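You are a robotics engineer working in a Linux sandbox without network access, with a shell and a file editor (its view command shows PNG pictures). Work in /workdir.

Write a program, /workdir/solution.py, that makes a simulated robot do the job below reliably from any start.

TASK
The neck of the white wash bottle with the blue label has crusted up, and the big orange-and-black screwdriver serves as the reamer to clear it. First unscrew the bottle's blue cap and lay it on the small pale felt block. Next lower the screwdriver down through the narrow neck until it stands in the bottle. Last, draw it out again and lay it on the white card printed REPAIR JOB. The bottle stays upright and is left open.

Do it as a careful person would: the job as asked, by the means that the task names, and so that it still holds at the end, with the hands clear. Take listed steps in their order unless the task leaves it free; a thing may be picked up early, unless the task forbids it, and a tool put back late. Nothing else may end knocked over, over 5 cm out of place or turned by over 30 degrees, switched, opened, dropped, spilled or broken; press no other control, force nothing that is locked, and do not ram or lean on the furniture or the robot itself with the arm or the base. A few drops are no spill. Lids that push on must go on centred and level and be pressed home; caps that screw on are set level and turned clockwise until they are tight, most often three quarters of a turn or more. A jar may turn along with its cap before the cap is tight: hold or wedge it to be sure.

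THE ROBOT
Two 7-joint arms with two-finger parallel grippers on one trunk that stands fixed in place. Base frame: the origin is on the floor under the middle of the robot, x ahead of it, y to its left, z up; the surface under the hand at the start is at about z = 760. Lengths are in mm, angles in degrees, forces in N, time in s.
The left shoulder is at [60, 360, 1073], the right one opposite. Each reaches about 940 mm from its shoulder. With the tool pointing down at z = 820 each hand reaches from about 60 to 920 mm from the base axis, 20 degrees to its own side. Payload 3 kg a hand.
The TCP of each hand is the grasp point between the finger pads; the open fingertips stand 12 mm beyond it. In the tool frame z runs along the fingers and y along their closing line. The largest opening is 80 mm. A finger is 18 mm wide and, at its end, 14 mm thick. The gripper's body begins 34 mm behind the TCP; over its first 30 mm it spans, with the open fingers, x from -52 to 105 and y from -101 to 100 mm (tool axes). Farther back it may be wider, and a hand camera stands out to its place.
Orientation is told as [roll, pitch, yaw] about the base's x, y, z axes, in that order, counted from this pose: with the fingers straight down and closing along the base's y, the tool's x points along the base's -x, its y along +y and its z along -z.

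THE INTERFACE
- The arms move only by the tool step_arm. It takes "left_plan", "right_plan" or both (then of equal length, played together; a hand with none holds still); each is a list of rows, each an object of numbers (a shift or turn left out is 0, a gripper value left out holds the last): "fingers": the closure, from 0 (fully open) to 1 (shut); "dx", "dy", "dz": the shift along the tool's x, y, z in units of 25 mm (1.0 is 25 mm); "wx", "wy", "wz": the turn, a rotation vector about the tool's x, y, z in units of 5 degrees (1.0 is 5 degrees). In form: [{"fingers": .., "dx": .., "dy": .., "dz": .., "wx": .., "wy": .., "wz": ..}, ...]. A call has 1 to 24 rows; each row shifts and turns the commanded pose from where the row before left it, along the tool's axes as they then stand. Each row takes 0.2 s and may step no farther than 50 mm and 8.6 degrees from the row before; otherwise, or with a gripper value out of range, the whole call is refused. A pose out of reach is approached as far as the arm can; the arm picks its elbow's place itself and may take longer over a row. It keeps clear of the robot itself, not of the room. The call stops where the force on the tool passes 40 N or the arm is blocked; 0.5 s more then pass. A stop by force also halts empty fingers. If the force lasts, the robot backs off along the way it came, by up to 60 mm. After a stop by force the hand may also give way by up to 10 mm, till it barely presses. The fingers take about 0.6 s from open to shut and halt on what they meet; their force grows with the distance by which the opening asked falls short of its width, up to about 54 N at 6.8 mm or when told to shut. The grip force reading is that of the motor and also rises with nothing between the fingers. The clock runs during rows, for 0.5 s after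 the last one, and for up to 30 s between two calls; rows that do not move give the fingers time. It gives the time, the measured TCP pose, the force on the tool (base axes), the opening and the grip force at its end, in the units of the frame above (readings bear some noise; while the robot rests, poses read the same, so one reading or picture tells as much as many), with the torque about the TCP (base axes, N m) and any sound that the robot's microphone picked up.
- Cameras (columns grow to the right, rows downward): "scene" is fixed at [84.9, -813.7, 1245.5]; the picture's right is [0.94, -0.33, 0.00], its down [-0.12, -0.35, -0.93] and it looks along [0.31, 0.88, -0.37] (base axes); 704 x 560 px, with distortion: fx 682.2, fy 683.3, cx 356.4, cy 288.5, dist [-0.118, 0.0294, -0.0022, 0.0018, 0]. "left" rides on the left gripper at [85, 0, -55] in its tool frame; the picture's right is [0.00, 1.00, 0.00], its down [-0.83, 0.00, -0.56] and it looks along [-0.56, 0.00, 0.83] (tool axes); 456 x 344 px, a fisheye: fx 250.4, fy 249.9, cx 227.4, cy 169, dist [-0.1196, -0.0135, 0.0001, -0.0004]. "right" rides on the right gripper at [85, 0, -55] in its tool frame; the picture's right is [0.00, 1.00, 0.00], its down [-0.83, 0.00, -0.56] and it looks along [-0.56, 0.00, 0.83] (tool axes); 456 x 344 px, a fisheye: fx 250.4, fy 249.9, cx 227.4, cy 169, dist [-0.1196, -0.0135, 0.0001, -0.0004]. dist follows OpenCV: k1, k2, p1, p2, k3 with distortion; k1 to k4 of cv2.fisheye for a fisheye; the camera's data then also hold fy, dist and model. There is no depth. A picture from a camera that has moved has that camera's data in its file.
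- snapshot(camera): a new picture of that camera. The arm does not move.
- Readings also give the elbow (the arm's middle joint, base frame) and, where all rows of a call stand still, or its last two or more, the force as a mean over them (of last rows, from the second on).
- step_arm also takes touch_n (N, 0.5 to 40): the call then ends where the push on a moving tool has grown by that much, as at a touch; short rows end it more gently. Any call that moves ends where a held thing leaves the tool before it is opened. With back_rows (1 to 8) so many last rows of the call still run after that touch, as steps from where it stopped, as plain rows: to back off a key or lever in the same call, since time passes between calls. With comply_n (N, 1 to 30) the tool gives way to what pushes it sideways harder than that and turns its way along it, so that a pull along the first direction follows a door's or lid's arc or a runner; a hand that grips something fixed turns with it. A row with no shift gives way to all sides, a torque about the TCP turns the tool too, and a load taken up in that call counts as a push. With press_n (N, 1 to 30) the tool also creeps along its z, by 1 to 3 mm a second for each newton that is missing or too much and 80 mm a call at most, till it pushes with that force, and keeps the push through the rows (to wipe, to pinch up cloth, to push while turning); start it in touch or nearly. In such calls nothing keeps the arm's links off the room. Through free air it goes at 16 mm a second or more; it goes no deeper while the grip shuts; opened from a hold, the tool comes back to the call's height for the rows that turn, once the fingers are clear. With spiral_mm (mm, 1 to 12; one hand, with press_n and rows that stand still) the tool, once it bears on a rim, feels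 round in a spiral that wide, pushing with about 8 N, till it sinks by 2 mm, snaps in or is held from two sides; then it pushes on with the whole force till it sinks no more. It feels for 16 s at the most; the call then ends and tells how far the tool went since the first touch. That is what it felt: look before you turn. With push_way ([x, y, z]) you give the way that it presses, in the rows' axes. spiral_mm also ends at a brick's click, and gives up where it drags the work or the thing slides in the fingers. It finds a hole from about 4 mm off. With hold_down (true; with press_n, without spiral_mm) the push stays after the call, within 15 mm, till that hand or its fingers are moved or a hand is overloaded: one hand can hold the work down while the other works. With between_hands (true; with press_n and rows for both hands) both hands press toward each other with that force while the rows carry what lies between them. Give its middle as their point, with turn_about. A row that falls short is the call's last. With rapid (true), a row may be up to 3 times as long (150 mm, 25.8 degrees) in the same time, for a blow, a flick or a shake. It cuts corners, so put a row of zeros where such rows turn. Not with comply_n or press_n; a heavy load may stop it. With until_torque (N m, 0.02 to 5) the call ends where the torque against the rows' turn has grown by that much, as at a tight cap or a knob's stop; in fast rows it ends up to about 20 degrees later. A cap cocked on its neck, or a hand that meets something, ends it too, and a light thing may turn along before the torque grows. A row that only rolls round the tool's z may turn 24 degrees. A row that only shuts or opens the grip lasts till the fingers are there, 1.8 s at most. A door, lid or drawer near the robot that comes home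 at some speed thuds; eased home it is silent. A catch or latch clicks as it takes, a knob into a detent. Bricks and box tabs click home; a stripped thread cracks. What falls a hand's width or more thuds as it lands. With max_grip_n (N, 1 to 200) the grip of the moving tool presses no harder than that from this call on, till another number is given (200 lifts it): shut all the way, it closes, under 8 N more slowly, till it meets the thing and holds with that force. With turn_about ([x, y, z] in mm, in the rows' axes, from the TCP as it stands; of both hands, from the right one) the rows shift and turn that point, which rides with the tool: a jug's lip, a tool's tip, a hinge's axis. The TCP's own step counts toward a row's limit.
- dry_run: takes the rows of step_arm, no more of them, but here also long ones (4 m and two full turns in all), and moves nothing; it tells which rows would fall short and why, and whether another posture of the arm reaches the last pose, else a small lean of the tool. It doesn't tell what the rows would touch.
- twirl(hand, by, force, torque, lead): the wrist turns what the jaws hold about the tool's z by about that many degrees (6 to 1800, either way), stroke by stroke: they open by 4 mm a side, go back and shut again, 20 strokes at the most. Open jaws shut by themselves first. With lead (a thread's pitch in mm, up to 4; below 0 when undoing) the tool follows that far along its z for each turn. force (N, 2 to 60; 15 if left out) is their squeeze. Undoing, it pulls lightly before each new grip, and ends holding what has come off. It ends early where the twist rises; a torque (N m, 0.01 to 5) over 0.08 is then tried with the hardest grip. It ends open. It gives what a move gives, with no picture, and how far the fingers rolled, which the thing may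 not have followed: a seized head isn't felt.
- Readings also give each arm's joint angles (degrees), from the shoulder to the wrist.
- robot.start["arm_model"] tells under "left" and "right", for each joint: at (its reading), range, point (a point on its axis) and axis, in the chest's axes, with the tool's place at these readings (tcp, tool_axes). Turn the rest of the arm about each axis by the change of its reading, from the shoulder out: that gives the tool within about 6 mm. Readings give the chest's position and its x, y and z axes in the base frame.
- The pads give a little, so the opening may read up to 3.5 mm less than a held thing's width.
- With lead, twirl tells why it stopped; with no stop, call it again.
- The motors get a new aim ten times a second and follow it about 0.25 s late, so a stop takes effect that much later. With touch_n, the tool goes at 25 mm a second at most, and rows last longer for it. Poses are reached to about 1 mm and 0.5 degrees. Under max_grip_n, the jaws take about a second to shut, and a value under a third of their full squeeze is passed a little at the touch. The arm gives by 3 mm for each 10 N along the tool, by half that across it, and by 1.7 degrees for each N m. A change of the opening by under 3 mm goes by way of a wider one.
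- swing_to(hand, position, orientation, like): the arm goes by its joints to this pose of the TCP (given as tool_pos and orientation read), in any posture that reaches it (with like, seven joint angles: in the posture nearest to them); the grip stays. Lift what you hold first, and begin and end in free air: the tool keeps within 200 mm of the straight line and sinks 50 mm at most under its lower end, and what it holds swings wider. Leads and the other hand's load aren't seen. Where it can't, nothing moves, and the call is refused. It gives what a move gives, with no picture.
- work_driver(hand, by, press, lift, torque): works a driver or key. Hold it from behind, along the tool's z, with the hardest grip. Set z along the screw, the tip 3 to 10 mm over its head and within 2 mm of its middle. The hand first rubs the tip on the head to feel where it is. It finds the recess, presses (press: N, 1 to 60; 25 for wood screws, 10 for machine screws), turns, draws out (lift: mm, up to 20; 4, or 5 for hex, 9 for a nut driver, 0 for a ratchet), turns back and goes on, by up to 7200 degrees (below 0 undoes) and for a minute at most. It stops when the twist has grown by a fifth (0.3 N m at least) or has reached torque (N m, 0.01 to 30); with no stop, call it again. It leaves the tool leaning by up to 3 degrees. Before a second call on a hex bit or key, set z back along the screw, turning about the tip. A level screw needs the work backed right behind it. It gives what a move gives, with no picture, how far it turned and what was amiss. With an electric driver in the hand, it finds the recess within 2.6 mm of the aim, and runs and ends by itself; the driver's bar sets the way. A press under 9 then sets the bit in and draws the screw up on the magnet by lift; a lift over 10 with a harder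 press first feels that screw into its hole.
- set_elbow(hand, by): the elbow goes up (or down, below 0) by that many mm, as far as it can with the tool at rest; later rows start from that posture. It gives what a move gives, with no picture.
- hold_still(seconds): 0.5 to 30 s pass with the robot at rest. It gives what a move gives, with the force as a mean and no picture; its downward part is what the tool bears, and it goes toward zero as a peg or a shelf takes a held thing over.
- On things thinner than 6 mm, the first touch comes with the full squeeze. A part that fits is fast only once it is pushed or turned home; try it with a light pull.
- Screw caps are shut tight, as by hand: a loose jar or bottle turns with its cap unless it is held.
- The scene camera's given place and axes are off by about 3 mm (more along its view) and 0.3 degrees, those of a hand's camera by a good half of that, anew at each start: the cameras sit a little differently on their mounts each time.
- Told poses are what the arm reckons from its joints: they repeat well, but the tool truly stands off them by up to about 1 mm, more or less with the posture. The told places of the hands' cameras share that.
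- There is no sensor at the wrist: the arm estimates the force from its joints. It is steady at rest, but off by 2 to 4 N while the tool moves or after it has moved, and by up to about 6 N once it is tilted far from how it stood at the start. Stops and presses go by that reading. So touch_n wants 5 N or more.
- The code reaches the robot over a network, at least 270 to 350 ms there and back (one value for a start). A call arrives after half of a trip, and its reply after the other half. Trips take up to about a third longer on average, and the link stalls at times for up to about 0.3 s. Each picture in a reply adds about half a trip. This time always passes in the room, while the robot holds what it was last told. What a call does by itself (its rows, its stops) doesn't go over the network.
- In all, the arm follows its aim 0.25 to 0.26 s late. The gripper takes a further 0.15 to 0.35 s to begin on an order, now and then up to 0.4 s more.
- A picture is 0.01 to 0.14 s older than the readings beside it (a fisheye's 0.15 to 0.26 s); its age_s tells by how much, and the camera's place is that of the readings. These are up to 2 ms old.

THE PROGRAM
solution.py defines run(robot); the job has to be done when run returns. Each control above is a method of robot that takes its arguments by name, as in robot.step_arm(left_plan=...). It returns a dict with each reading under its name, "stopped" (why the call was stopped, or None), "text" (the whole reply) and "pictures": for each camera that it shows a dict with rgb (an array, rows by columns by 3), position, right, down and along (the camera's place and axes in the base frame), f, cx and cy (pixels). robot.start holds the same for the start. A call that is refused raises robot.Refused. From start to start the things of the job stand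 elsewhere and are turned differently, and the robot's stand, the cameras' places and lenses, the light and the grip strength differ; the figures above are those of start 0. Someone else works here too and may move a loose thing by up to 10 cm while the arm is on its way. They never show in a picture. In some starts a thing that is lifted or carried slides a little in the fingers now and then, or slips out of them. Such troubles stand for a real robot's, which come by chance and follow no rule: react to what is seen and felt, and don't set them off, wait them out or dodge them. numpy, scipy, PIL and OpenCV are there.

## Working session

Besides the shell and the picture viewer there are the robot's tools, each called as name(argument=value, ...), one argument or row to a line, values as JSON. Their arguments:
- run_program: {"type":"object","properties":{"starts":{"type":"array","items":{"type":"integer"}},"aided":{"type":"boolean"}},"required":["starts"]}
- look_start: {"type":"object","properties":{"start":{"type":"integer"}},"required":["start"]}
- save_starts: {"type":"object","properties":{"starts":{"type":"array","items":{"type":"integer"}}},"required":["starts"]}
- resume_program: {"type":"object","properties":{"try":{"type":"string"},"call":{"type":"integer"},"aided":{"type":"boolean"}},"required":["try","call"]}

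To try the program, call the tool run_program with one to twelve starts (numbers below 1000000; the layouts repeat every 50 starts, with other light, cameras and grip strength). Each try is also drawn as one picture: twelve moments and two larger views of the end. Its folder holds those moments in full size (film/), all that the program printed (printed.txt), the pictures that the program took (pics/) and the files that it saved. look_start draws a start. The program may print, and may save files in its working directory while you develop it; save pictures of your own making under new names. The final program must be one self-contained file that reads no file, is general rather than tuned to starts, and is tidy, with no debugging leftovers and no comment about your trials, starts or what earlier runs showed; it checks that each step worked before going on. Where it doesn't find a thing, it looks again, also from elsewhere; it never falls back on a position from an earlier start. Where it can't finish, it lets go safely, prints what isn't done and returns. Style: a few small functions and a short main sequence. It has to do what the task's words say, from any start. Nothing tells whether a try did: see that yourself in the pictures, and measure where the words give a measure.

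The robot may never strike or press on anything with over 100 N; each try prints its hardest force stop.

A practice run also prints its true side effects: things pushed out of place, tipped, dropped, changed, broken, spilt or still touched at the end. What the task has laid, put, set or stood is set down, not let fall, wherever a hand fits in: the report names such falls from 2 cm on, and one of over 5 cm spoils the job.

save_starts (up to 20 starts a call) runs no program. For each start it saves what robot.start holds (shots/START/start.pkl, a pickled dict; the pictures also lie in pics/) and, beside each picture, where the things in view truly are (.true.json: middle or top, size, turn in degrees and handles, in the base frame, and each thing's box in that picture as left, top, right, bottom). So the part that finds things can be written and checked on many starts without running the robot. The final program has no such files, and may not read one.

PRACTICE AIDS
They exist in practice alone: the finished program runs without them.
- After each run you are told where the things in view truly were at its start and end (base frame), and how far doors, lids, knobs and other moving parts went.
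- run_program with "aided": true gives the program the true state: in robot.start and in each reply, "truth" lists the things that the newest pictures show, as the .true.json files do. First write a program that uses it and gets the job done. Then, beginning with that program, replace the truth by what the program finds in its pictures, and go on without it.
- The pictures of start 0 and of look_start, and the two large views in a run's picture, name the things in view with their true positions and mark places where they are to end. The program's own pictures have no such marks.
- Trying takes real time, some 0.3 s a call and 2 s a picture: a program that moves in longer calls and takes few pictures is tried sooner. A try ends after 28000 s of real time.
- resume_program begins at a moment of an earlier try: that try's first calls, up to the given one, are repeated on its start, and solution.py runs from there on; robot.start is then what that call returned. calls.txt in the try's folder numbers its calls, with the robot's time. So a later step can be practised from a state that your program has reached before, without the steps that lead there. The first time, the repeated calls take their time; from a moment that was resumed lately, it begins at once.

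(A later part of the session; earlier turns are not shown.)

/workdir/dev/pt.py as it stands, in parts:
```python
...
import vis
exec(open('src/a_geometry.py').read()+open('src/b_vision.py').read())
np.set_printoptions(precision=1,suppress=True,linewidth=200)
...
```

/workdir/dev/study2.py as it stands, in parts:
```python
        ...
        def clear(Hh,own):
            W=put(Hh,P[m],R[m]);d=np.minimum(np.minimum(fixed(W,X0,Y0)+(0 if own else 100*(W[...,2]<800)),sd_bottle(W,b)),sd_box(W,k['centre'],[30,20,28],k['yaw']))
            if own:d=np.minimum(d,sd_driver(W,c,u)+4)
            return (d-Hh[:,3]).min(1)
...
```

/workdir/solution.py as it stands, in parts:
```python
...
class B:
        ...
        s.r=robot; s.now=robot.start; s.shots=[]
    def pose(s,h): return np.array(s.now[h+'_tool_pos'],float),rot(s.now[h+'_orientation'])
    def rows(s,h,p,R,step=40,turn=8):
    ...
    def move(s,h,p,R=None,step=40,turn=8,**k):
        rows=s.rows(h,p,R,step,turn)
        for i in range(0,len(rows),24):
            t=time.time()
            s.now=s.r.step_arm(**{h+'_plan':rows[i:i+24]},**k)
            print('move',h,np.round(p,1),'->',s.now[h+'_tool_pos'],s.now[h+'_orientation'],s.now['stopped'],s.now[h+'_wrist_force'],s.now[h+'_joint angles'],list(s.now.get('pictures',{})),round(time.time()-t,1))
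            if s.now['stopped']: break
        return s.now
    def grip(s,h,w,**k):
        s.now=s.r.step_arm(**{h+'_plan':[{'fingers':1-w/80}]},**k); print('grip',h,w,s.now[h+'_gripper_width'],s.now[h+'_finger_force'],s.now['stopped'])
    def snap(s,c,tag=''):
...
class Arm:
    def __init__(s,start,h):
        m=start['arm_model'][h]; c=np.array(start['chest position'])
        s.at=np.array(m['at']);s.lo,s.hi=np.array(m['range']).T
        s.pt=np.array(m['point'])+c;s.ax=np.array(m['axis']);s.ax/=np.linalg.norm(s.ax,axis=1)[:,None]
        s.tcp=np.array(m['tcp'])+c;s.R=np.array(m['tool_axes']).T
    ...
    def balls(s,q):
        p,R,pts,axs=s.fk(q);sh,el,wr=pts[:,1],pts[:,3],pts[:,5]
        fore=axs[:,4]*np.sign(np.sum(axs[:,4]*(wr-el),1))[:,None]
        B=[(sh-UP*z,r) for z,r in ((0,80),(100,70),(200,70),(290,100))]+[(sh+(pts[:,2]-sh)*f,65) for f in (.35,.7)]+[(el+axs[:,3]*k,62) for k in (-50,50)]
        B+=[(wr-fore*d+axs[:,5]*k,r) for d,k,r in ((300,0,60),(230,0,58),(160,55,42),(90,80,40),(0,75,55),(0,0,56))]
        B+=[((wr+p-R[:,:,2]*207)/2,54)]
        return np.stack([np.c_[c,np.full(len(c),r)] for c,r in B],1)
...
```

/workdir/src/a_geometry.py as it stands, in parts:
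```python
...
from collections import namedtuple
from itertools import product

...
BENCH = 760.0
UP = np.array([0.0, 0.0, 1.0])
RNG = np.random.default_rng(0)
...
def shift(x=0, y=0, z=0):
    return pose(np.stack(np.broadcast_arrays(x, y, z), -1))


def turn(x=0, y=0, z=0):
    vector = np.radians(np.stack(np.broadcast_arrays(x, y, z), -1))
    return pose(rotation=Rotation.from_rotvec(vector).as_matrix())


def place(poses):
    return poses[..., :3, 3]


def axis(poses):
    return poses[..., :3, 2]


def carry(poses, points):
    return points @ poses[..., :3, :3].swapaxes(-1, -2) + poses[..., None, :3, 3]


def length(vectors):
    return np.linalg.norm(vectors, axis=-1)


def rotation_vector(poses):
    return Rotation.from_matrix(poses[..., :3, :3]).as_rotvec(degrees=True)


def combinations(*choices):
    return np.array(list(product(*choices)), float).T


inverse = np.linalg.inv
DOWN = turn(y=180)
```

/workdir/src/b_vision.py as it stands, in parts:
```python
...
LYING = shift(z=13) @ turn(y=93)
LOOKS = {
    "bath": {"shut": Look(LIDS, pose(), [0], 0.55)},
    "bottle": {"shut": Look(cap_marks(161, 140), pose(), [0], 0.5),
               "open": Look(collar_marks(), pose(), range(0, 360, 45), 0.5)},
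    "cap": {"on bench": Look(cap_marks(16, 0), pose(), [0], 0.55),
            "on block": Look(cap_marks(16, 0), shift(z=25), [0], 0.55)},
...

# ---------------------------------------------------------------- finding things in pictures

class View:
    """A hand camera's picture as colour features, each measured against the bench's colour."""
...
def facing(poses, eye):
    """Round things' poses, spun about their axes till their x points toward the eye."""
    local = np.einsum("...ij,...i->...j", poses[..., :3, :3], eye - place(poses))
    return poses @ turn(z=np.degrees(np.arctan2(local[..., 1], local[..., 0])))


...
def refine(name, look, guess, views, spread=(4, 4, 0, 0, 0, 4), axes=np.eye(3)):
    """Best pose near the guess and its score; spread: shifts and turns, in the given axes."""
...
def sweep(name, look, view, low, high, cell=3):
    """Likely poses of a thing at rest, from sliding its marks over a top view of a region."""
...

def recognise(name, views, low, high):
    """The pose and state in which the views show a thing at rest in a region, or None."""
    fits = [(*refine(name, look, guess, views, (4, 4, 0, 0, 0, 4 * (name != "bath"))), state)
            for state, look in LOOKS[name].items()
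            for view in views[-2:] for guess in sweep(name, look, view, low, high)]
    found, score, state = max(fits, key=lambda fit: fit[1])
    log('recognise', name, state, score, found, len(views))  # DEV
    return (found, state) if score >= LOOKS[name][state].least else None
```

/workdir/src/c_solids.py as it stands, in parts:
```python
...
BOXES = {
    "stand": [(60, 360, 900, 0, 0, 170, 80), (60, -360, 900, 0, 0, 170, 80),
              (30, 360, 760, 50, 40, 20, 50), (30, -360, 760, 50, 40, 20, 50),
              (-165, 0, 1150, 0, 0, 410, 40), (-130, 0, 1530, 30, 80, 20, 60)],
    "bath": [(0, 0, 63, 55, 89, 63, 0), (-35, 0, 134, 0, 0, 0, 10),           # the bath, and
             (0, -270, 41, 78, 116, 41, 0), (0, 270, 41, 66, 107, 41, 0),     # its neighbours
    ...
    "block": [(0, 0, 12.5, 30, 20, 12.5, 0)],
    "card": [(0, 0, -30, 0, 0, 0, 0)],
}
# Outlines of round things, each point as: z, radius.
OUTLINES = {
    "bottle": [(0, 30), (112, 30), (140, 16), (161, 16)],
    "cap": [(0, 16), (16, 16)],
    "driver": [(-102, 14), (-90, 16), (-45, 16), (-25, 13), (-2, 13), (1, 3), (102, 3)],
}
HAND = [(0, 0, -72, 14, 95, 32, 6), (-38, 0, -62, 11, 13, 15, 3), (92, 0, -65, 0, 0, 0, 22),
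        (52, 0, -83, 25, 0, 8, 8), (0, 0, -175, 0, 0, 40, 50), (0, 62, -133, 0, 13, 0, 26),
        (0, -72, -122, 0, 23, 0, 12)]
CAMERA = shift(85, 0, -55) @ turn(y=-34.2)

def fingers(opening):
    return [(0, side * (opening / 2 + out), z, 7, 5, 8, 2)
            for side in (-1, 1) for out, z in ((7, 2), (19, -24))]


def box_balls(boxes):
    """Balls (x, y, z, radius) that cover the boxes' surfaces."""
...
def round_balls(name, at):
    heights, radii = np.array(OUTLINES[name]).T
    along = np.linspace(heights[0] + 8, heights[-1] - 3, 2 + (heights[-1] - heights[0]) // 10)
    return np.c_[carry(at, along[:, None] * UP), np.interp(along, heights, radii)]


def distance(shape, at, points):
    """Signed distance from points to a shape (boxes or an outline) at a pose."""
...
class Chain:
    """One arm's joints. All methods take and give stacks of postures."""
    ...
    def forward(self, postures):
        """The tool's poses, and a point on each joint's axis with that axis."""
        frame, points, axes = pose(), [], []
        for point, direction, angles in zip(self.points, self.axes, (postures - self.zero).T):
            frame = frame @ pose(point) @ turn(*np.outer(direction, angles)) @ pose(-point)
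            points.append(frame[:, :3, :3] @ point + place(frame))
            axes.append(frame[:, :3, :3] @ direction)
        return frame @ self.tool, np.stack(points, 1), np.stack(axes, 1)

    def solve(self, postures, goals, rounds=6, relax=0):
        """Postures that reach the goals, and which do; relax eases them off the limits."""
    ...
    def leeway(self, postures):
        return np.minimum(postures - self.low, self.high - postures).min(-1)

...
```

```bash
cd /workdir; python - <<'E'
s=open('src/c_solids.py').read()
s=s.replace('CAMERA = shift(85, 0, -55) @ turn(y=-34.2)','SIGHT = shift(85, 0, -55) @ turn(y=-28)  # the hand camera, along the middle of its free view')
s=s.replace('''    "card": [(0, 0, -30, 0, 0, 0, 0)],
''','')
open('src/c_solids.py','w').write(s)
s=open('src/b_vision.py').read()
s=s[:s.index('def recognise(')]+'''def recognise(name, views, low, high, last=None):
    """The pose and state in which the views show a thing at rest in a region, or None."""
    fits = []
    for state, look in LOOKS[name].items():
        spread = (4, 4, 0, 0, 0, 4 * (len(look.yaws) > 8))
        for guess in [g for view in views[-2:] for g in sweep(name, look, view, low, high)]:
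            fits.append((*refine(name, look, guess, views, spread), state))
    found, score, state = max(fits, key=lambda fit: fit[1])
    log('recognise', name, state, score, found, len(views))  # DEV
    if name == "block" and last is not None and found[0, :2] @ last[0, :2] < 0:
        found = found @ turn(z=180)
    return (found, state) if score >= LOOKS[name][state].least else None
'''
open('src/b_vision.py','w').write(s)
E
cat > src/d_arm.py <<'E'


# ---------------------------------------------------------------- planning

class Mishap(Exception):
    """A step did not go as planned; it may be tried again."""


Load = namedtuple("Load", "name hold")  # hold: the thing's pose in the tool's frame
Plan = namedtuple("Plan", "cost planner choice route postures")
TALLEST = 925.0  # swings pass above everything that may stand on the bench
SPAN = 56  # how far the fingers open round the cap and the screwdriver
HAND_BALLS = box_balls(HAND)


def routes_to(contacts, entry, hover, leave):
    """A route is four tool poses joined by straight lines: entry, hover, contact and exit."""
    offsets = np.stack(np.broadcast_arrays(entry, hover, 0 * place(contacts), leave), -2)
    return pose(offsets) @ contacts[..., None, :, :]


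def waypoints(routes):
    thirds = np.arange(3)[:, None] / 3 * np.diff(place(routes), axis=-2)[..., None, :]
    steps = (pose(thirds) @ routes[..., :-1, None, :, :]).reshape(routes.shape[:-3] + (-1, 4, 4))
    return np.concatenate([steps, routes[..., -1:, :, :]], -3)


def subdivide(postures, step):
    """The postures after the first one, with more between them to keep the steps short."""
    return np.vstack([np.linspace(a, b, int(abs(b - a).max() / step) + 2)[1:]
                      for a, b in zip(postures, postures[1:])])


def crowding(gap):
    return np.where(gap < 3, np.inf, 0.05 * np.maximum(14 - gap, 0) ** 2)


class Planner:
    """Finds moves for one arm that keep clear of the things and of the other arm.

    The fingers and the load may come close to the thing named by onto. The other arm is taken
    to be in the posture beside, or else parked.
    """

    def __init__(self, arm, opening, load=None, onto=None, beside=None, floor=BENCH):
        self.arm, self.chain, self.load, self.onto, self.floor = arm, arm.chain, load, onto, floor
        self.fingers = box_balls(fingers(opening))
        (tool,), (links,) = arm.other.chain.links([arm.other.rest if beside is None else beside])
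        self.other = [(HAND + fingers(80), tool),
                      (np.c_[links[:, :3], 0 * links[:, :3], links[:, 3] + 10], pose())]

    def gap(self, points, radii=0, dip=0, ignoring=None):
        """How far each row of balls stays from everything, with the floor lowered by dip."""
        absent = (ignoring, self.load and self.load.name, "card")
        solids = [(BOXES.get(name) or OUTLINES[name], at)
                  for name, at in self.arm.cell.things.items() if name not in absent]
        gaps = [distance(*solid, points) for solid in solids + self.other]
        return (np.min(gaps + [points[..., 2] - self.floor + dip], 0) - radii).min(-1)

    def hand_gap(self, tools):
        parts = [(HAND_BALLS, 0, None), (self.fingers, 11, self.onto)]
        parts += [(round_balls(*self.load), 25, self.onto)] if self.load else []
        gaps = [self.gap(carry(tools, balls[:, :3]), balls[:, 3], *rest) for balls, *rest in parts]
        lowest = carry(tools, self.fingers[:, :3])[..., 2].min(-1)
        return np.where(lowest < BENCH + 3, -1, np.min(gaps, 0))

    def link_gap(self, postures, dip=0):
        links = self.chain.links(postures)[1]
        return self.gap(links[..., :3], links[..., 3] + 6, dip)

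    def plans(self, routes, costs):
        """Yield plans for those of the routes that the arm can take, the better ones first."""
        reach = length(place(routes[:, 2]) - 207 * axis(routes[:, 2]) - self.chain.points[1])
        rough = costs + np.where(reach > 810, np.inf, np.maximum(reach - 700, 0) / 30)
        live = np.isfinite(rough)
        rough[live] += crowding(self.hand_gap(routes[live, 2]))
        order = np.argsort(rough)[:min(np.isfinite(rough).sum(), 240)]
        for first in range(0, len(order), 24):
            batch = order[first:first + 24]
            stops = waypoints(routes[batch])
            postures, strain = self.follow(stops)
            totals = costs[batch] + crowding(self.hand_gap(stops).min(1)) + strain
            for i in np.argsort(totals)[:np.isfinite(totals).sum()]:
                yield Plan(totals[i], self, batch[i], routes[batch[i]], postures[i, ::3])

    def follow(self, stops, tries=10):
        """The easiest postures along each row of waypoints, and how hard they are."""
        seeds = RNG.uniform((-90, -30, -70, 60, -150, 20, -170), (90, 60, 70, 160, 150, 150, 80),
                            (len(stops), tries, 7))
        seeds[:, 0], seeds[:, 1] = self.arm.posture, self.arm.rest
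        stops = np.repeat(stops, tries, 0)
        posture, _ = self.chain.solve(seeds.reshape(-1, 7), stops[:, 6], 25, relax=0.4)
        posture, _ = self.chain.solve(posture, stops[:, 0])
        postures, fine = [], True
        for goals in stops.swapaxes(0, 1):
            posture, reached = self.chain.solve(posture, goals, 3)
            postures, fine = postures + [posture], fine & reached
        postures = np.stack(postures, 1)
        gaps = self.link_gap(postures.reshape(-1, 7)).reshape(len(stops), -1).min(1)
        strain = (crowding(gaps) + np.maximum(60 - gaps, 0) / 40
                  + crowding(self.chain.leeway(postures).min(1))
                  + length(postures[:, 0] - self.arm.posture) / 150
                  + length((postures[:, 6] - self.arm.rest) * (1, 1, 1, 0, 0.5, 0, 0)) / 100
                  + abs(np.diff(postures, axis=1)).max((1, 2)) / 15)
        strain = np.where(fine, strain, np.inf).reshape(-1, tries)
        return postures[strain.argmin(1) + tries * np.arange(len(strain))], strain.min(1)

    def way(self, goal):
        """Postures to swing through, from the present one to the goal."""
        ends, rest = np.array([self.arm.posture, goal]), self.arm.rest
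        raised, _ = self.chain.solve(ends, shift(z=120) @ self.chain.forward(ends)[0], 10)
        ways = [[], [raised[0]], [raised[1]], list(raised), [rest], [raised[0], rest],
                [rest, raised[1]], [raised[0], rest, raised[1]]]
        detours = (raised.mean(0) + rest) / 2 + RNG.normal(0, 35, (60, 7))
        ways += [[via] for via in np.clip(detours, self.chain.low + 10, self.chain.high - 10)]
        ways = sorted(([ends[0], *way, goal] for way in ways),
                      key=lambda way: length(np.diff(way, axis=0)).sum())

        def gaps(postures):
            return np.minimum(self.hand_gap(self.chain.forward(postures)[0]),
                              self.link_gap(postures, 50))

        at_ends = gaps(ends) - 3
        for way in ways:
            postures = subdivide(way, 3)
            wanted = (at_ends + length(postures[:, None] - ends) / 2).min(1)
            if (gaps(postures) >= np.minimum(wanted, 25)).all():
                return subdivide(way, 70)
        raise Mishap(f"there is no clear way for the {self.arm.name} arm")

    def viewpoints(self, targets, far, tilts, bearing=0, ignoring=None):
        """Yield plans that give the camera, tilted from straight down, a view of the targets."""
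        yaw, tilt, back = combinations(range(0, 360, 20), tilts, (far, 1.2 * far))
        cameras = pose(np.mean(targets, 0)) @ turn(z=yaw + bearing) @ turn(y=tilt) @ DOWN
        cameras = cameras @ shift(z=-back)
        share = np.linspace(0.1, 1, 30)[:, None, None]
        rays = share * place(cameras)[:, None, None] + (1 - share) * np.array(targets)
        hidden = self.gap(rays.reshape(len(rays), -1, 3), ignoring=ignoring) < 4
        costs = 3 * np.sin(np.radians(yaw)) ** 2 + abs(abs(tilt) - abs(tilts[0])) / 10 + back / 50
        tools = cameras @ inverse(SIGHT)
        costs[hidden | (place(tools)[:, 2] < TALLEST + 40)] = np.inf
        return self.plans(routes_to(tools, 0, 0, 0), costs)


def cheapest(plans, what):
    plans = [plan for plan in plans if plan]
    if not plans:
        raise Mishap(f"there is no way to {what}")
    return min(plans, key=lambda plan: plan[0])


# ---------------------------------------------------------------- the robot

class Arm:
    def __init__(self, cell, name):
        self.cell, self.name, start = cell, name, cell.robot.start
        self.chain = Chain(start["arm_model"][name], np.array(start["chest position"]))
        self.rest = np.array([15 if name == "left" else -15, -25, 0, 110, 0, 75, 0.0])
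        self.load, self.way_out = None, []

    @property
    def other(self):
        return next(arm for arm in self.cell.arms if arm is not self)

    @property
    def pose(self):
        rotation = Rotation.from_euler("xyz", self.read("orientation"), degrees=True).as_matrix()
        return pose(self.read("tool_pos"), rotation) @ DOWN

    @property
    def posture(self):
        return self.read("joint angles")

    @property
    def opening(self):
        return float(self.read("gripper_width"))

    def read(self, what):
        return np.array(self.cell.reading[f"{self.name}_{what}"], float)

    def look(self):
        picture = self.cell.robot.snapshot(camera=self.name)["pictures"][self.name]
        keep(self, picture)  # DEV
        return View(picture)

    def command(self, rows, **options):
        for first in range(0, len(rows), 24):
            plan = {f"{self.name}_plan": rows[first:first + 24]}
            self.cell.reading = self.cell.robot.step_arm(**plan, **options)
            if self.cell.reading["stopped"]:
                break
        return self.cell.reading["stopped"]

    def slide(self, goal, step=30, **options):
        """Move the tool in a straight line; with touch_n, tell whether it touched something."""
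        change = inverse(self.pose) @ goal
        spin = rotation_vector(change)
        if length(place(change)) < 0.8 and length(spin) < 0.4:
            return False
        count = int(max(length(place(change)) / step, length(spin) / 6)) + 1
        rows = [np.r_[place(change) @ turn(*spin * k / count)[:3, :3] / 25, spin / 5] / count
                for k in range(count)]
        keys = ("dx", "dy", "dz", "wx", "wy", "wz")
        stopped = self.command([dict(zip(keys, map(float, row))) for row in rows], **options)
        miss = inverse(self.pose) @ goal
        log('slide', self, goal, miss, stopped)  # DEV
        self.check_load()
        if stopped and "touch_n" in options:
            return True
        if stopped or length(place(miss)) > 5 or length(rotation_vector(miss)) > 2.5:
            raise Mishap(f"the {self.name} hand fell short: {stopped or 'out of reach'}")
        return False

    def swing(self, goal):
        if abs(goal - self.posture).max() < 3:
            return
        planner = Planner(self, self.opening, self.load, beside=self.other.posture, floor=TALLEST)
        for posture in planner.way(goal):
            tool = self.chain.forward([posture])[0][0]
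            angles = Rotation.from_matrix((tool @ DOWN)[:3, :3]).as_euler("xyz", degrees=True)
            self.cell.reading = self.cell.robot.swing_to(
                hand=self.name, position=place(tool).tolist(), orientation=angles.tolist(),
                like=posture.tolist())
            log('swing', self, tool, posture, self.cell.reading["stopped"])  # DEV
            self.check_load()
            if self.cell.reading["stopped"]:
                raise Mishap(f"the {self.name} arm stopped: {self.cell.reading['stopped']}")

    def enter(self, plan):
        log('enter', self, plan)  # DEV
        self.leave()
        self.swing(plan.postures[0])
        self.way_out = [plan.route[0]]

    def leave(self):
        while self.way_out:
            self.slide(self.way_out.pop())

    def park(self):
        self.leave()
        if abs(self.posture - self.rest).max() > 12:
            self.swing(self.rest)

    def open(self, opening):
        self.load = None
        if abs(self.opening - opening) > 3:
            self.command([{"fingers": 1 - opening / 80}])

    def grip(self, narrowest, widest, force):
        opening = self.opening
        self.command([{"fingers": 1}], max_grip_n=force)
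        log('grip', self.name, self.opening)  # DEV
        if not narrowest < self.opening < widest:
            self.open(opening)
            raise Mishap(f"the {self.name} hand did not get its grip")

    def check_load(self):
        if self.load and not 20 < self.opening < 37:
            name, self.load = self.load.name, None
            raise Mishap(f"the {name} slipped out of the {self.name} hand")


class Cell:
    """The robot, and what is known of the things round it."""

    def __init__(self, robot):
        self.robot, self.reading = robot, robot.start
        self.things, self.states, self.last = {"stand": pose()}, {}, {}
        self.arms = [Arm(self, "left"), Arm(self, "right")]

    def carrier(self, name):
        return next((arm for arm in self.arms if arm.load and arm.load.name == name), None)

    def note(self, name, at, state):
        self.things[name], self.last[name], self.states[name] = at, at, state

    def forget(self, name):
        self.things.pop(name, None)
        self.states.pop(name, None)

    def view_of(self, spot, far, tilts):
        """A picture of a spot from the hand that is better placed for it."""
        plan = cheapest([next(Planner(arm, 80, arm.load).viewpoints([spot], far, tilts), None)
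                         for arm in self.arms], "look at the bench")
        arm = plan.planner.arm
        arm.other.park()
        arm.enter(plan)
        return arm.look()

    def search(self, names, spots, low, high, far, tilts):
        """Look at spot after spot until all the named things are found in the region."""
        views = []
        for spot in spots:
            try:
                views.append(self.view_of(spot, far, tilts))
            except Mishap as mishap:
                log('search', mishap)  # DEV
                continue
            found = [recognise(name, views, low, high) for name in names]
            for name, fit in zip(names, found):
                if fit:
                    self.note(name, *fit)
            if all(name in self.things for name in names):
                return
        raise Mishap("cannot find: " + ", ".join(n for n in names if n not in self.things))

    def need(self, *names):
        """Search for those of the things whose place is not known."""
        if "bath" not in self.things:
            spots = [(x, y, 880) for y in (200, 0, 400) for x in (590, 830, 700)]
            self.search(["bath"], spots, (380, -250), (1050, 450), 360, (-15, -30, -45))
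        names = [name for name in names if name not in self.things and not self.carrier(name)]
        if not names:
            return
        bath = place(self.things["bath"])
        rounds = [[bath + (x, y, 15) for y in ys] for x, ys in (
            (-210, (260, 70, -100, -290)), (-250, (440, 340, 165, -15, -195, -385)),
            (-120, (430, 160, -130, -420)), (110, (300, 0, -300)))]
        if len(names) == 1 and names[0] in self.last:
            last = place(self.last[names[0]])
            rounds = [sorted(spots, key=lambda spot: length(spot - last)) for spots in rounds]
        self.search(names, sum(rounds, []), bath - (330, 620, 0), bath + (240, 620, 0), 320,
                    (-10, -25, 10, -40))

    def confirm(self, name, view):
        """Find a thing again near its last place; forget it if it is not there."""
        last = self.last[name]
        fit = recognise(name, [view], place(last) - 130, place(last) + 130, last)
        if not fit:
            self.forget(name)
            raise Mishap(f"the {name} is not to be seen where it was")
        self.note(name, *fit)
E
cat > src/e_job.py <<'E'


# ---------------------------------------------------------------- ways to take and to put things

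Ways = namedtuple("Ways", "routes costs holds")
CAP_FOOT, NOSE_ON_RIM = 145, 157  # heights over the bench, of the cap and of the screwdriver
TWIRL_HOLD = DOWN @ shift(z=-14.5)


def level(vectors):
    flat = vectors * (1, 1, 0)
    return flat / length(flat)[..., None]


def bottle_holds(cell):
    """Ways to steady the bottle from the side, with the hand's camera on top."""
    yaw, height, pitch = combinations(range(-120, 121, 10), (68, 58), (3, 9))
    tools = pose(place(cell.things["bottle"])) @ shift(z=height) @ turn(z=yaw + 180)
    tools = tools @ turn(y=-90 - pitch) @ shift(z=-5)
    back = -level(axis(tools))
    return Ways(routes_to(tools, 130 * back + 165 * UP, 55 * back, 55 * back),
                pitch / 6 + (68 - height) / 20, None)


def cap_twirls(cell):
    cap = pose(place(cell.things["bottle"]) + CAP_FOOT * UP) @ turn(z=np.arange(0, 360, 15))
    return Ways(routes_to(cap @ inverse(TWIRL_HOLD), 110 * UP, 60 * UP, 70 * UP),
                np.zeros(len(cap)), None)


def cap_grasps(cell):
    yaw, lean = combinations(range(0, 360, 15), (0, 12, -12))
    holds = turn(y=lean) @ TWIRL_HOLD @ shift(z=-abs(lean) / 8)
    tools = pose(place(cell.things["cap"])) @ turn(z=yaw) @ inverse(holds)
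    return Ways(routes_to(tools, 185 * UP, 70 * UP, 185 * UP), abs(lean) / 6, holds)


def cap_puts(cell, hold):
    yaw, lean, along = combinations(range(0, 360, 15), (0, 7, -7, 14, -14), (0, 8, -8))
    caps = cell.things["block"] @ shift(along, 0, 25 + 16 * np.sin(np.radians(abs(lean))))
    tools = caps @ turn(z=yaw) @ turn(y=lean) @ inverse(hold)
    return Ways(routes_to(tools, 170 * UP, 75 * UP, 90 * UP), abs(lean) / 4 + abs(along) / 4, None)


def driver_holds(along, pitch, depth=0):
    """The screwdriver in the tool: the gripped point on its axis, and its angle from the tool's z."""
    costs = abs(along + 50) / 12 + abs(abs(pitch) - 75) / 20 + (pitch < 0) + depth / 2
    return shift(z=depth) @ turn(y=pitch) @ shift(z=-along), costs


def driver_grasps(cell):
    if cell.states["driver"] == "standing":
        along, pitch, spin = combinations((-50, -62, -40), (75, 90, 60, -90, -75), range(0, 360, 15))
        holds, costs = driver_holds(along, pitch)
        tools = cell.things["driver"] @ turn(z=spin) @ inverse(holds)
        back = -level(axis(tools))
        return Ways(routes_to(tools, 80 * back + 70 * UP, 50 * back, 135 * UP), costs, holds)
    pitches = [side * pitch for side in (1, -1) for pitch in range(40, 121, 10)]
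    along, pitch, roll, aside, depth = combinations(
        range(-80, -19, 10), pitches, (0, 8, -8, 16, -16), (0, 5, -5), (1, 5))
    holds, costs = driver_holds(along, pitch, depth)
    spin = roll + 180 * (pitch > 0)
    tools = facing(cell.things["driver"], 1e6 * UP) @ turn(z=spin + 180) @ inverse(holds)
    return Ways(routes_to(tools @ shift(y=aside), 190 * UP, 80 * UP, 190 * UP),
                costs + abs(roll) / 8, holds)


def driver_stands(cell, hold):
    drivers = pose(place(cell.things["bottle"]) + NOSE_ON_RIM * UP) @ turn(z=np.arange(0, 360, 15))
    tools = drivers @ DOWN @ inverse(hold)
    return Ways(routes_to(tools, 165 * UP, 122 * UP, -50 * level(axis(tools))),
                np.zeros(len(tools)), None)


def driver_puts(cell, hold):
    yaw, roll, along, aside = combinations(range(0, 360, 15), (0, 180), (18, 0), (0, 12, -12))
    drivers = cell.things["card"] @ turn(z=yaw) @ shift(along, aside, 2) @ LYING @ turn(z=roll)
    across = abs(np.sin(np.radians(yaw)))
    return Ways(routes_to(drivers @ inverse(hold), 190 * UP, 80 * UP, 100 * UP),
                4 * across + (18 - along) * (0.1 + across) / 2 + abs(aside) / 6, None)


PUTS = {"block": cap_puts, "bottle": driver_stands, "card": driver_puts}


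def put_plans(arm, load, onto):
    return Planner(arm, SPAN, load, onto).plans(*PUTS[onto](arm.cell, load.hold)[:2])


def plan_pick(cell, name, grasps, onto):
    """The best way for either hand to pick a thing up so that it can then put it in its place."""
    ways, options = grasps(cell), []
    for arm in cell.arms:
        tried = []
        for plan in Planner(arm, SPAN).plans(ways.routes, ways.costs):
            hold = ways.holds[plan.choice]
            if not any(np.allclose(hold, other) for other in tried):
                tried.append(hold)
                put = next(put_plans(arm, Load(name, hold), onto), None)
                options.append(put and (plan.cost + put.cost, plan))
            if len(tried) >= (2 if any(options) else 6):
                break
    return cheapest(options, f"pick up the {name}")[1]


def plan_unscrewing(cell):
    """Plans for one hand to steady the bottle and for the other to twirl the cap."""
    holds, twirls, options = bottle_holds(cell), cap_twirls(cell), []
    for twirler in cell.arms:
        put = next(put_plans(twirler, Load("cap", TWIRL_HOLD), "block"), None)
        for hold in islice(Planner(twirler.other, 80).plans(*holds[:2]), 8 if put else 0):
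            planner = Planner(twirler, SPAN, beside=hold.postures[2])
            if planner.hand_gap(twirls.routes[:, 2]).min() > 3:
                twirl = next(planner.plans(*twirls[:2]), None)
                if twirl:
                    options.append((put.cost + hold.cost + twirl.cost, hold, twirl))
                    break
    return cheapest(options, "unscrew the cap")[1:]


def renewed(plan, ways):
    """The plan's route after a new look, if it is still much the same and still clear."""
    route = ways.routes[plan.choice]
    change = inverse(plan.route[2]) @ route[2]
    if length(place(change)) > 12 or length(rotation_vector(change)) > 12:
        raise Mishap("a thing has moved")
    if plan.planner.hand_gap(waypoints(route)).min() < -0.5:
        raise Mishap("a thing is in the hand's way")
    return route


# ---------------------------------------------------------------- the job

def approach(plan, name, ways):
    """Go down to the plan's hover pose, looking at the thing on the way; return the route."""
    arm = plan.planner.arm
    arm.enter(plan)
    for _ in range(2):
        arm.cell.confirm(name, arm.look())
        route = renewed(plan, ways())
        arm.slide(route[1])
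    return route


def lower(arm, route, early):
    """Lower the load until it rests, which may be so much early, then let go and draw back."""
    arm.way_out.append(route[1])
    touched = (arm.slide(shift(z=6) @ route[2], 5, touch_n=6)
               or arm.slide(shift(z=-6) @ route[2], 1.2, touch_n=5))
    height = place(arm.pose)[2] - place(route[2])[2]
    log('lower', arm.name, touched, height)  # DEV
    if not touched or height > early:
        raise Mishap(f"the {arm.load.name} did not come to rest where it should")
    name, at = arm.load.name, arm.pose @ arm.load.hold
    arm.open(SPAN)
    arm.cell.note(name, at, "let go")
    arm.way_out[1:] = []
    arm.slide(route[3])


def lift(arm, route, name, hold, force):
    arm.way_out.append(route[1])
    arm.slide(route[2], 20)
    arm.grip(22, 36, force)
    arm.load, arm.way_out = Load(name, hold), [route[3]]
    arm.cell.forget(name)
    arm.leave()


def pick_up(cell, name, grasps, onto, force):
    """The arm that carries the thing, after picking it up from the bench if none does."""
    cell.need(name, onto)
    if not cell.carrier(name):
        plan = plan_pick(cell, name, grasps, onto)
        arm = plan.planner.arm
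        arm.other.park()
        arm.open(SPAN)
        route = approach(plan, name, lambda: grasps(cell))
        lift(arm, route, name, grasps(cell).holds[plan.choice], force)
    return cell.carrier(name)


def unscrew_cap(cell):
    cell.need("bottle", "block", "driver", "card")
    if cell.states["bottle"] == "open":
        return
    hold, twirl = plan_unscrewing(cell)
    holder, twirler = hold.planner.arm, twirl.planner.arm
    twirler.park()
    holder.open(80)
    holder.enter(hold)
    cell.confirm("bottle", holder.look())
    holder.slide(renewed(hold, bottle_holds(cell))[1])
    twirler.open(SPAN)
    twirler.enter(twirl)
    cell.confirm("bottle", twirler.look())
    side = renewed(hold, bottle_holds(cell))
    holder.slide(side[1])
    holder.way_out.append(side[3])
    holder.slide(side[2], 12)
    holder.grip(52, 64, 40)
    twirler.slide(renewed(twirl, cap_twirls(cell))[1])
    cell.confirm("bottle", twirler.look())
    route = renewed(twirl, cap_twirls(cell))
    twirler.slide(route[1])
    twirler.slide(route[2], 15)
    twirler.grip(26, 36, 40)
    cell.reading = cell.robot.twirl(hand=twirler.name, by=-900, force=40, lead=-3)
    log('twirl', cell.reading["text"][:300], twirler.opening)  # DEV
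    twirler.way_out = [shift(z=70) @ twirler.pose]
    if "come off" not in cell.reading["text"]:
        raise Mishap("the cap has not come off")
    twirler.load = Load("cap", TWIRL_HOLD)
    cell.last["cap"], cell.states["bottle"] = cell.things["bottle"], "open"
    twirler.leave()
    holder.open(80)
    holder.leave()
    cell.confirm("bottle", twirler.look())
    if cell.states["bottle"] != "open":
        raise Mishap("the cap is still on the bottle")


def lay_cap(cell):
    cell.need("cap", "block", "bottle")
    if not cap_on_block(cell):
        arm = pick_up(cell, "cap", cap_grasps, "block", 40)
        plan = cheapest([next(put_plans(arm, arm.load, "block"), None)], "reach the block")
        arm.other.park()
        lower(arm, approach(plan, "block", lambda: cap_puts(cell, arm.load.hold)), 10)
        cell.confirm("cap", arm.look())
    if not cap_on_block(cell):
        raise Mishap("the cap is not on the block")


def lies_within(cell, name, onto, reach):
    return bool((abs(place(inverse(cell.things[onto]) @ cell.things[name])[:2]) < reach).all())


def cap_on_block(cell):
    return cell.states.get("cap") == "on block" and lies_within(cell, "cap", "block", (22, 12))


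def watch_neck(arm, plan, route):
    """A plan for the other hand's camera to see the neck and the handle, from beside the arm."""
    neck = place(arm.cell.things["bottle"]) + 150 * UP
    bearing = np.degrees(np.arctan2(route[1, 1], route[0, 1]))
    for posture in plan.postures[1:3]:
        pass
    planner = Planner(arm.other, 80, beside=plan.postures[1])
    for view in islice(planner.viewpoints([neck, neck + 150 * UP], 250, (-55, 55, -45, 45, -65, 65),
                                          bearing, "bottle"), 5):
        around = Planner(arm, SPAN, plan.planner.load, "bottle", view.postures[0])
        if min(around.hand_gap(plan.route).min(), around.link_gap(plan.postures).min()) > 12:
            return view
    return None


def watched(plans, what):
    """The first of the plans that the other hand can watch, and the plan for watching."""
    for plan in islice(plans, 10):
        view = watch_neck(plan.planner.arm, plan, plan.route[2])
        if view:
            return plan, view
    raise Mishap(f"there is no way to {what}")


def gauge_load(arm, view):
    """Measure how the screwdriver lies between the pads, where it can only slide and pivot."""
    look = LOOKS["driver"]["lying"]
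    found, score = refine("driver", look, arm.pose @ arm.load.hold, [view], (6, 0, 6, 0, 7, 0),
                          arm.pose[:3, :3])
    log('gauge', arm, found, score)  # DEV
    if score > 0.35:
        arm.load = Load("driver", inverse(arm.pose) @ found)
    return score > 0.35


def confirm_standing(cell, view):
    """Check that the screwdriver stands in the bottle's neck, and note how."""
    cell.confirm("bottle", view)
    upright = pose(place(cell.things["bottle"]) + NOSE_ON_RIM * UP) @ DOWN
    found, score = refine("driver", LOOKS["driver"]["lying"], upright, [view], (0, 0, 2, 3, 3, 0))
    log('standing', found, score)  # DEV
    if score < 0.4:
        cell.forget("driver")
        raise Mishap("the screwdriver does not stand in the bottle")
    cell.note("driver", found, "standing")


def stand_driver(cell):
    arm = pick_up(cell, "driver", driver_grasps, "bottle", 200)
    plan, watch = watched(put_plans(arm, arm.load, "bottle"), "lower the screwdriver")
    arm.other.park()
    arm.enter(plan)
    arm.other.enter(watch)
    for _ in range(2):
        view = arm.other.look()
        cell.confirm("bottle", view)
        if not gauge_load(arm, view):
            raise Mishap("the screwdriver is not to be seen in the hand")
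        route = renewed(plan, driver_stands(cell, arm.load.hold))
        arm.slide(route[1])
    lower(arm, route, 12)
    cell.reading = cell.robot.hold_still(seconds=1)
    confirm_standing(cell, arm.other.look())


def draw_driver(cell):
    plan = plan_pick(cell, "driver", driver_grasps, "card")
    arm = plan.planner.arm
    plan, watch = watched([plan], "draw the screwdriver out")
    arm.other.park()
    arm.open(SPAN)
    arm.enter(plan)
    arm.other.enter(watch)
    for _ in range(2):
        confirm_standing(cell, arm.other.look())
        route = renewed(plan, driver_grasps(cell))
        arm.slide(route[1])
    lift(arm, route, "driver", driver_grasps(cell).holds[plan.choice], 200)
    view = arm.other.look()
    cell.confirm("bottle", view)
    gauge_load(arm, view)


def driver_on_card(cell):
    return cell.states.get("driver") == "lying" and lies_within(cell, "driver", "card", (45, 28))


def lay_driver(cell):
    cell.need("driver", "card", "bottle")
    if cell.states.get("driver") == "standing":
        draw_driver(cell)
    if not driver_on_card(cell):
        arm = pick_up(cell, "driver", driver_grasps, "card", 200)
        plan = cheapest([next(put_plans(arm, arm.load, "card"), None)], "reach the card")
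        arm.other.park()
        lower(arm, approach(plan, "card", lambda: driver_puts(cell, arm.load.hold)), 15)
        view = arm.look()
        cell.confirm("driver", view)
        cell.confirm("card", view)
    if not driver_on_card(cell):
        raise Mishap("the screwdriver is not on the card")


def back_off(cell):
    """Let go of whatever is gripped but not carried, and draw both hands into free air."""
    for arm in sorted(cell.arms, key=lambda arm: -place(arm.pose)[2]):
        if not arm.load:
            arm.open(80 if arm.opening > 50 else SPAN)
        arm.leave()


def attempt(cell, step, tries=6):
    for _ in range(tries):
        try:
            back_off(cell)
            step(cell)
            return True
        except (Mishap, cell.robot.Refused) as mishap:
            print(f"{step.__name__}: {mishap}")
    return False


def run(robot):
    cell = Cell(robot)
    for step in (unscrew_cap, lay_cap, stand_driver, lay_driver):
        log('step', step.__name__, cell.reading["t"])  # DEV
        if not attempt(cell, step):
            print("Not done:", step.__name__)
            break
    for arm in cell.arms:
        arm.park()
    log('end', cell.reading["t"])  # DEV
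E
sed -i 's/^from itertools import product/from itertools import islice, product/' src/a_geometry.py
sed -i 's/(postures - self.zero).T):/(np.array(postures) - self.zero).T):/' src/c_solids.py
cat > src/z_dev.py <<'E'


import pickle as _pickle, time as _time
_KEPT = []
_T0 = _time.process_time()
def _f(x):
    if isinstance(x, Arm): return x.name[0].upper()
    if isinstance(x, np.ndarray) and x.shape == (4, 4): return '[%.1f %.1f %.1f | %s]' % (*place(x), ' '.join('%.0f' % a for a in rotation_vector(x)))
    if isinstance(x, np.ndarray): return '[' + ' '.join('%.0f' % a for a in x) + ']'
    if isinstance(x, (float, np.floating)): return '%.2f' % x
    return str(x)
_LOG = []
def log(kind, *a):
    if kind == 'slide':
        arm, goal, miss, stopped = a
        a = (arm, place(goal), 'miss', length(place(miss)), length(rotation_vector(miss)), arm.posture, 'F', arm.read('wrist_force'), stopped or '')
    if kind == 'swing':
        arm, tool, posture, stopped = a
        a = (arm, place(tool), arm.posture, 'off', abs(arm.posture - posture).max(), stopped or '')
    if kind == 'enter':
        arm, plan = a
        a = (arm, 'cost', plan.cost, plan.route[2], 'gap', plan.planner.hand_gap(waypoints(plan.route)).min(), 'links', plan.planner.link_gap(plan.postures).min(), plan.postures[2])
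    if kind == 'gauge':
        arm, found, score = a
        a = (arm, found, score, 'hold', inverse(arm.pose) @ found, 'was', arm.load.hold)
    _LOG.append('%5.1f %s %s' % (_time.process_time() - _T0, kind, ' '.join(map(_f, a))))
    with open('log.txt', 'a') as f: f.write(_LOG[-1] + '\n')
def keep(arm, picture):
    _KEPT.append(dict(cam=arm.name, pic=dict(picture), now={k: v for k, v in arm.cell.reading.items() if k != 'pictures'}))
    log('look', len(_KEPT) - 1, arm, 't', arm.cell.reading['t'])
_run, _print = run, print
def print(*a):
    log('PRINT', *a); _print(*a)
def run(robot):
    try: _run(robot)
    finally: _pickle.dump(_KEPT, open('shots.pkl', 'wb'))
E
cat > build.sh <<'E'
#!/bin/bash
cd /workdir
if [ "$1" = final ]; then cat src/[a-e]_*.py | grep -v '# DEV$' > solution.py; else cat src/[a-e]_*.py src/z_dev.py > solution.py; fi
python -m py_compile solution.py && wc -l solution.py
E
chmod +x build.sh; ./build.sh
```

```text
1104 solution.py
```

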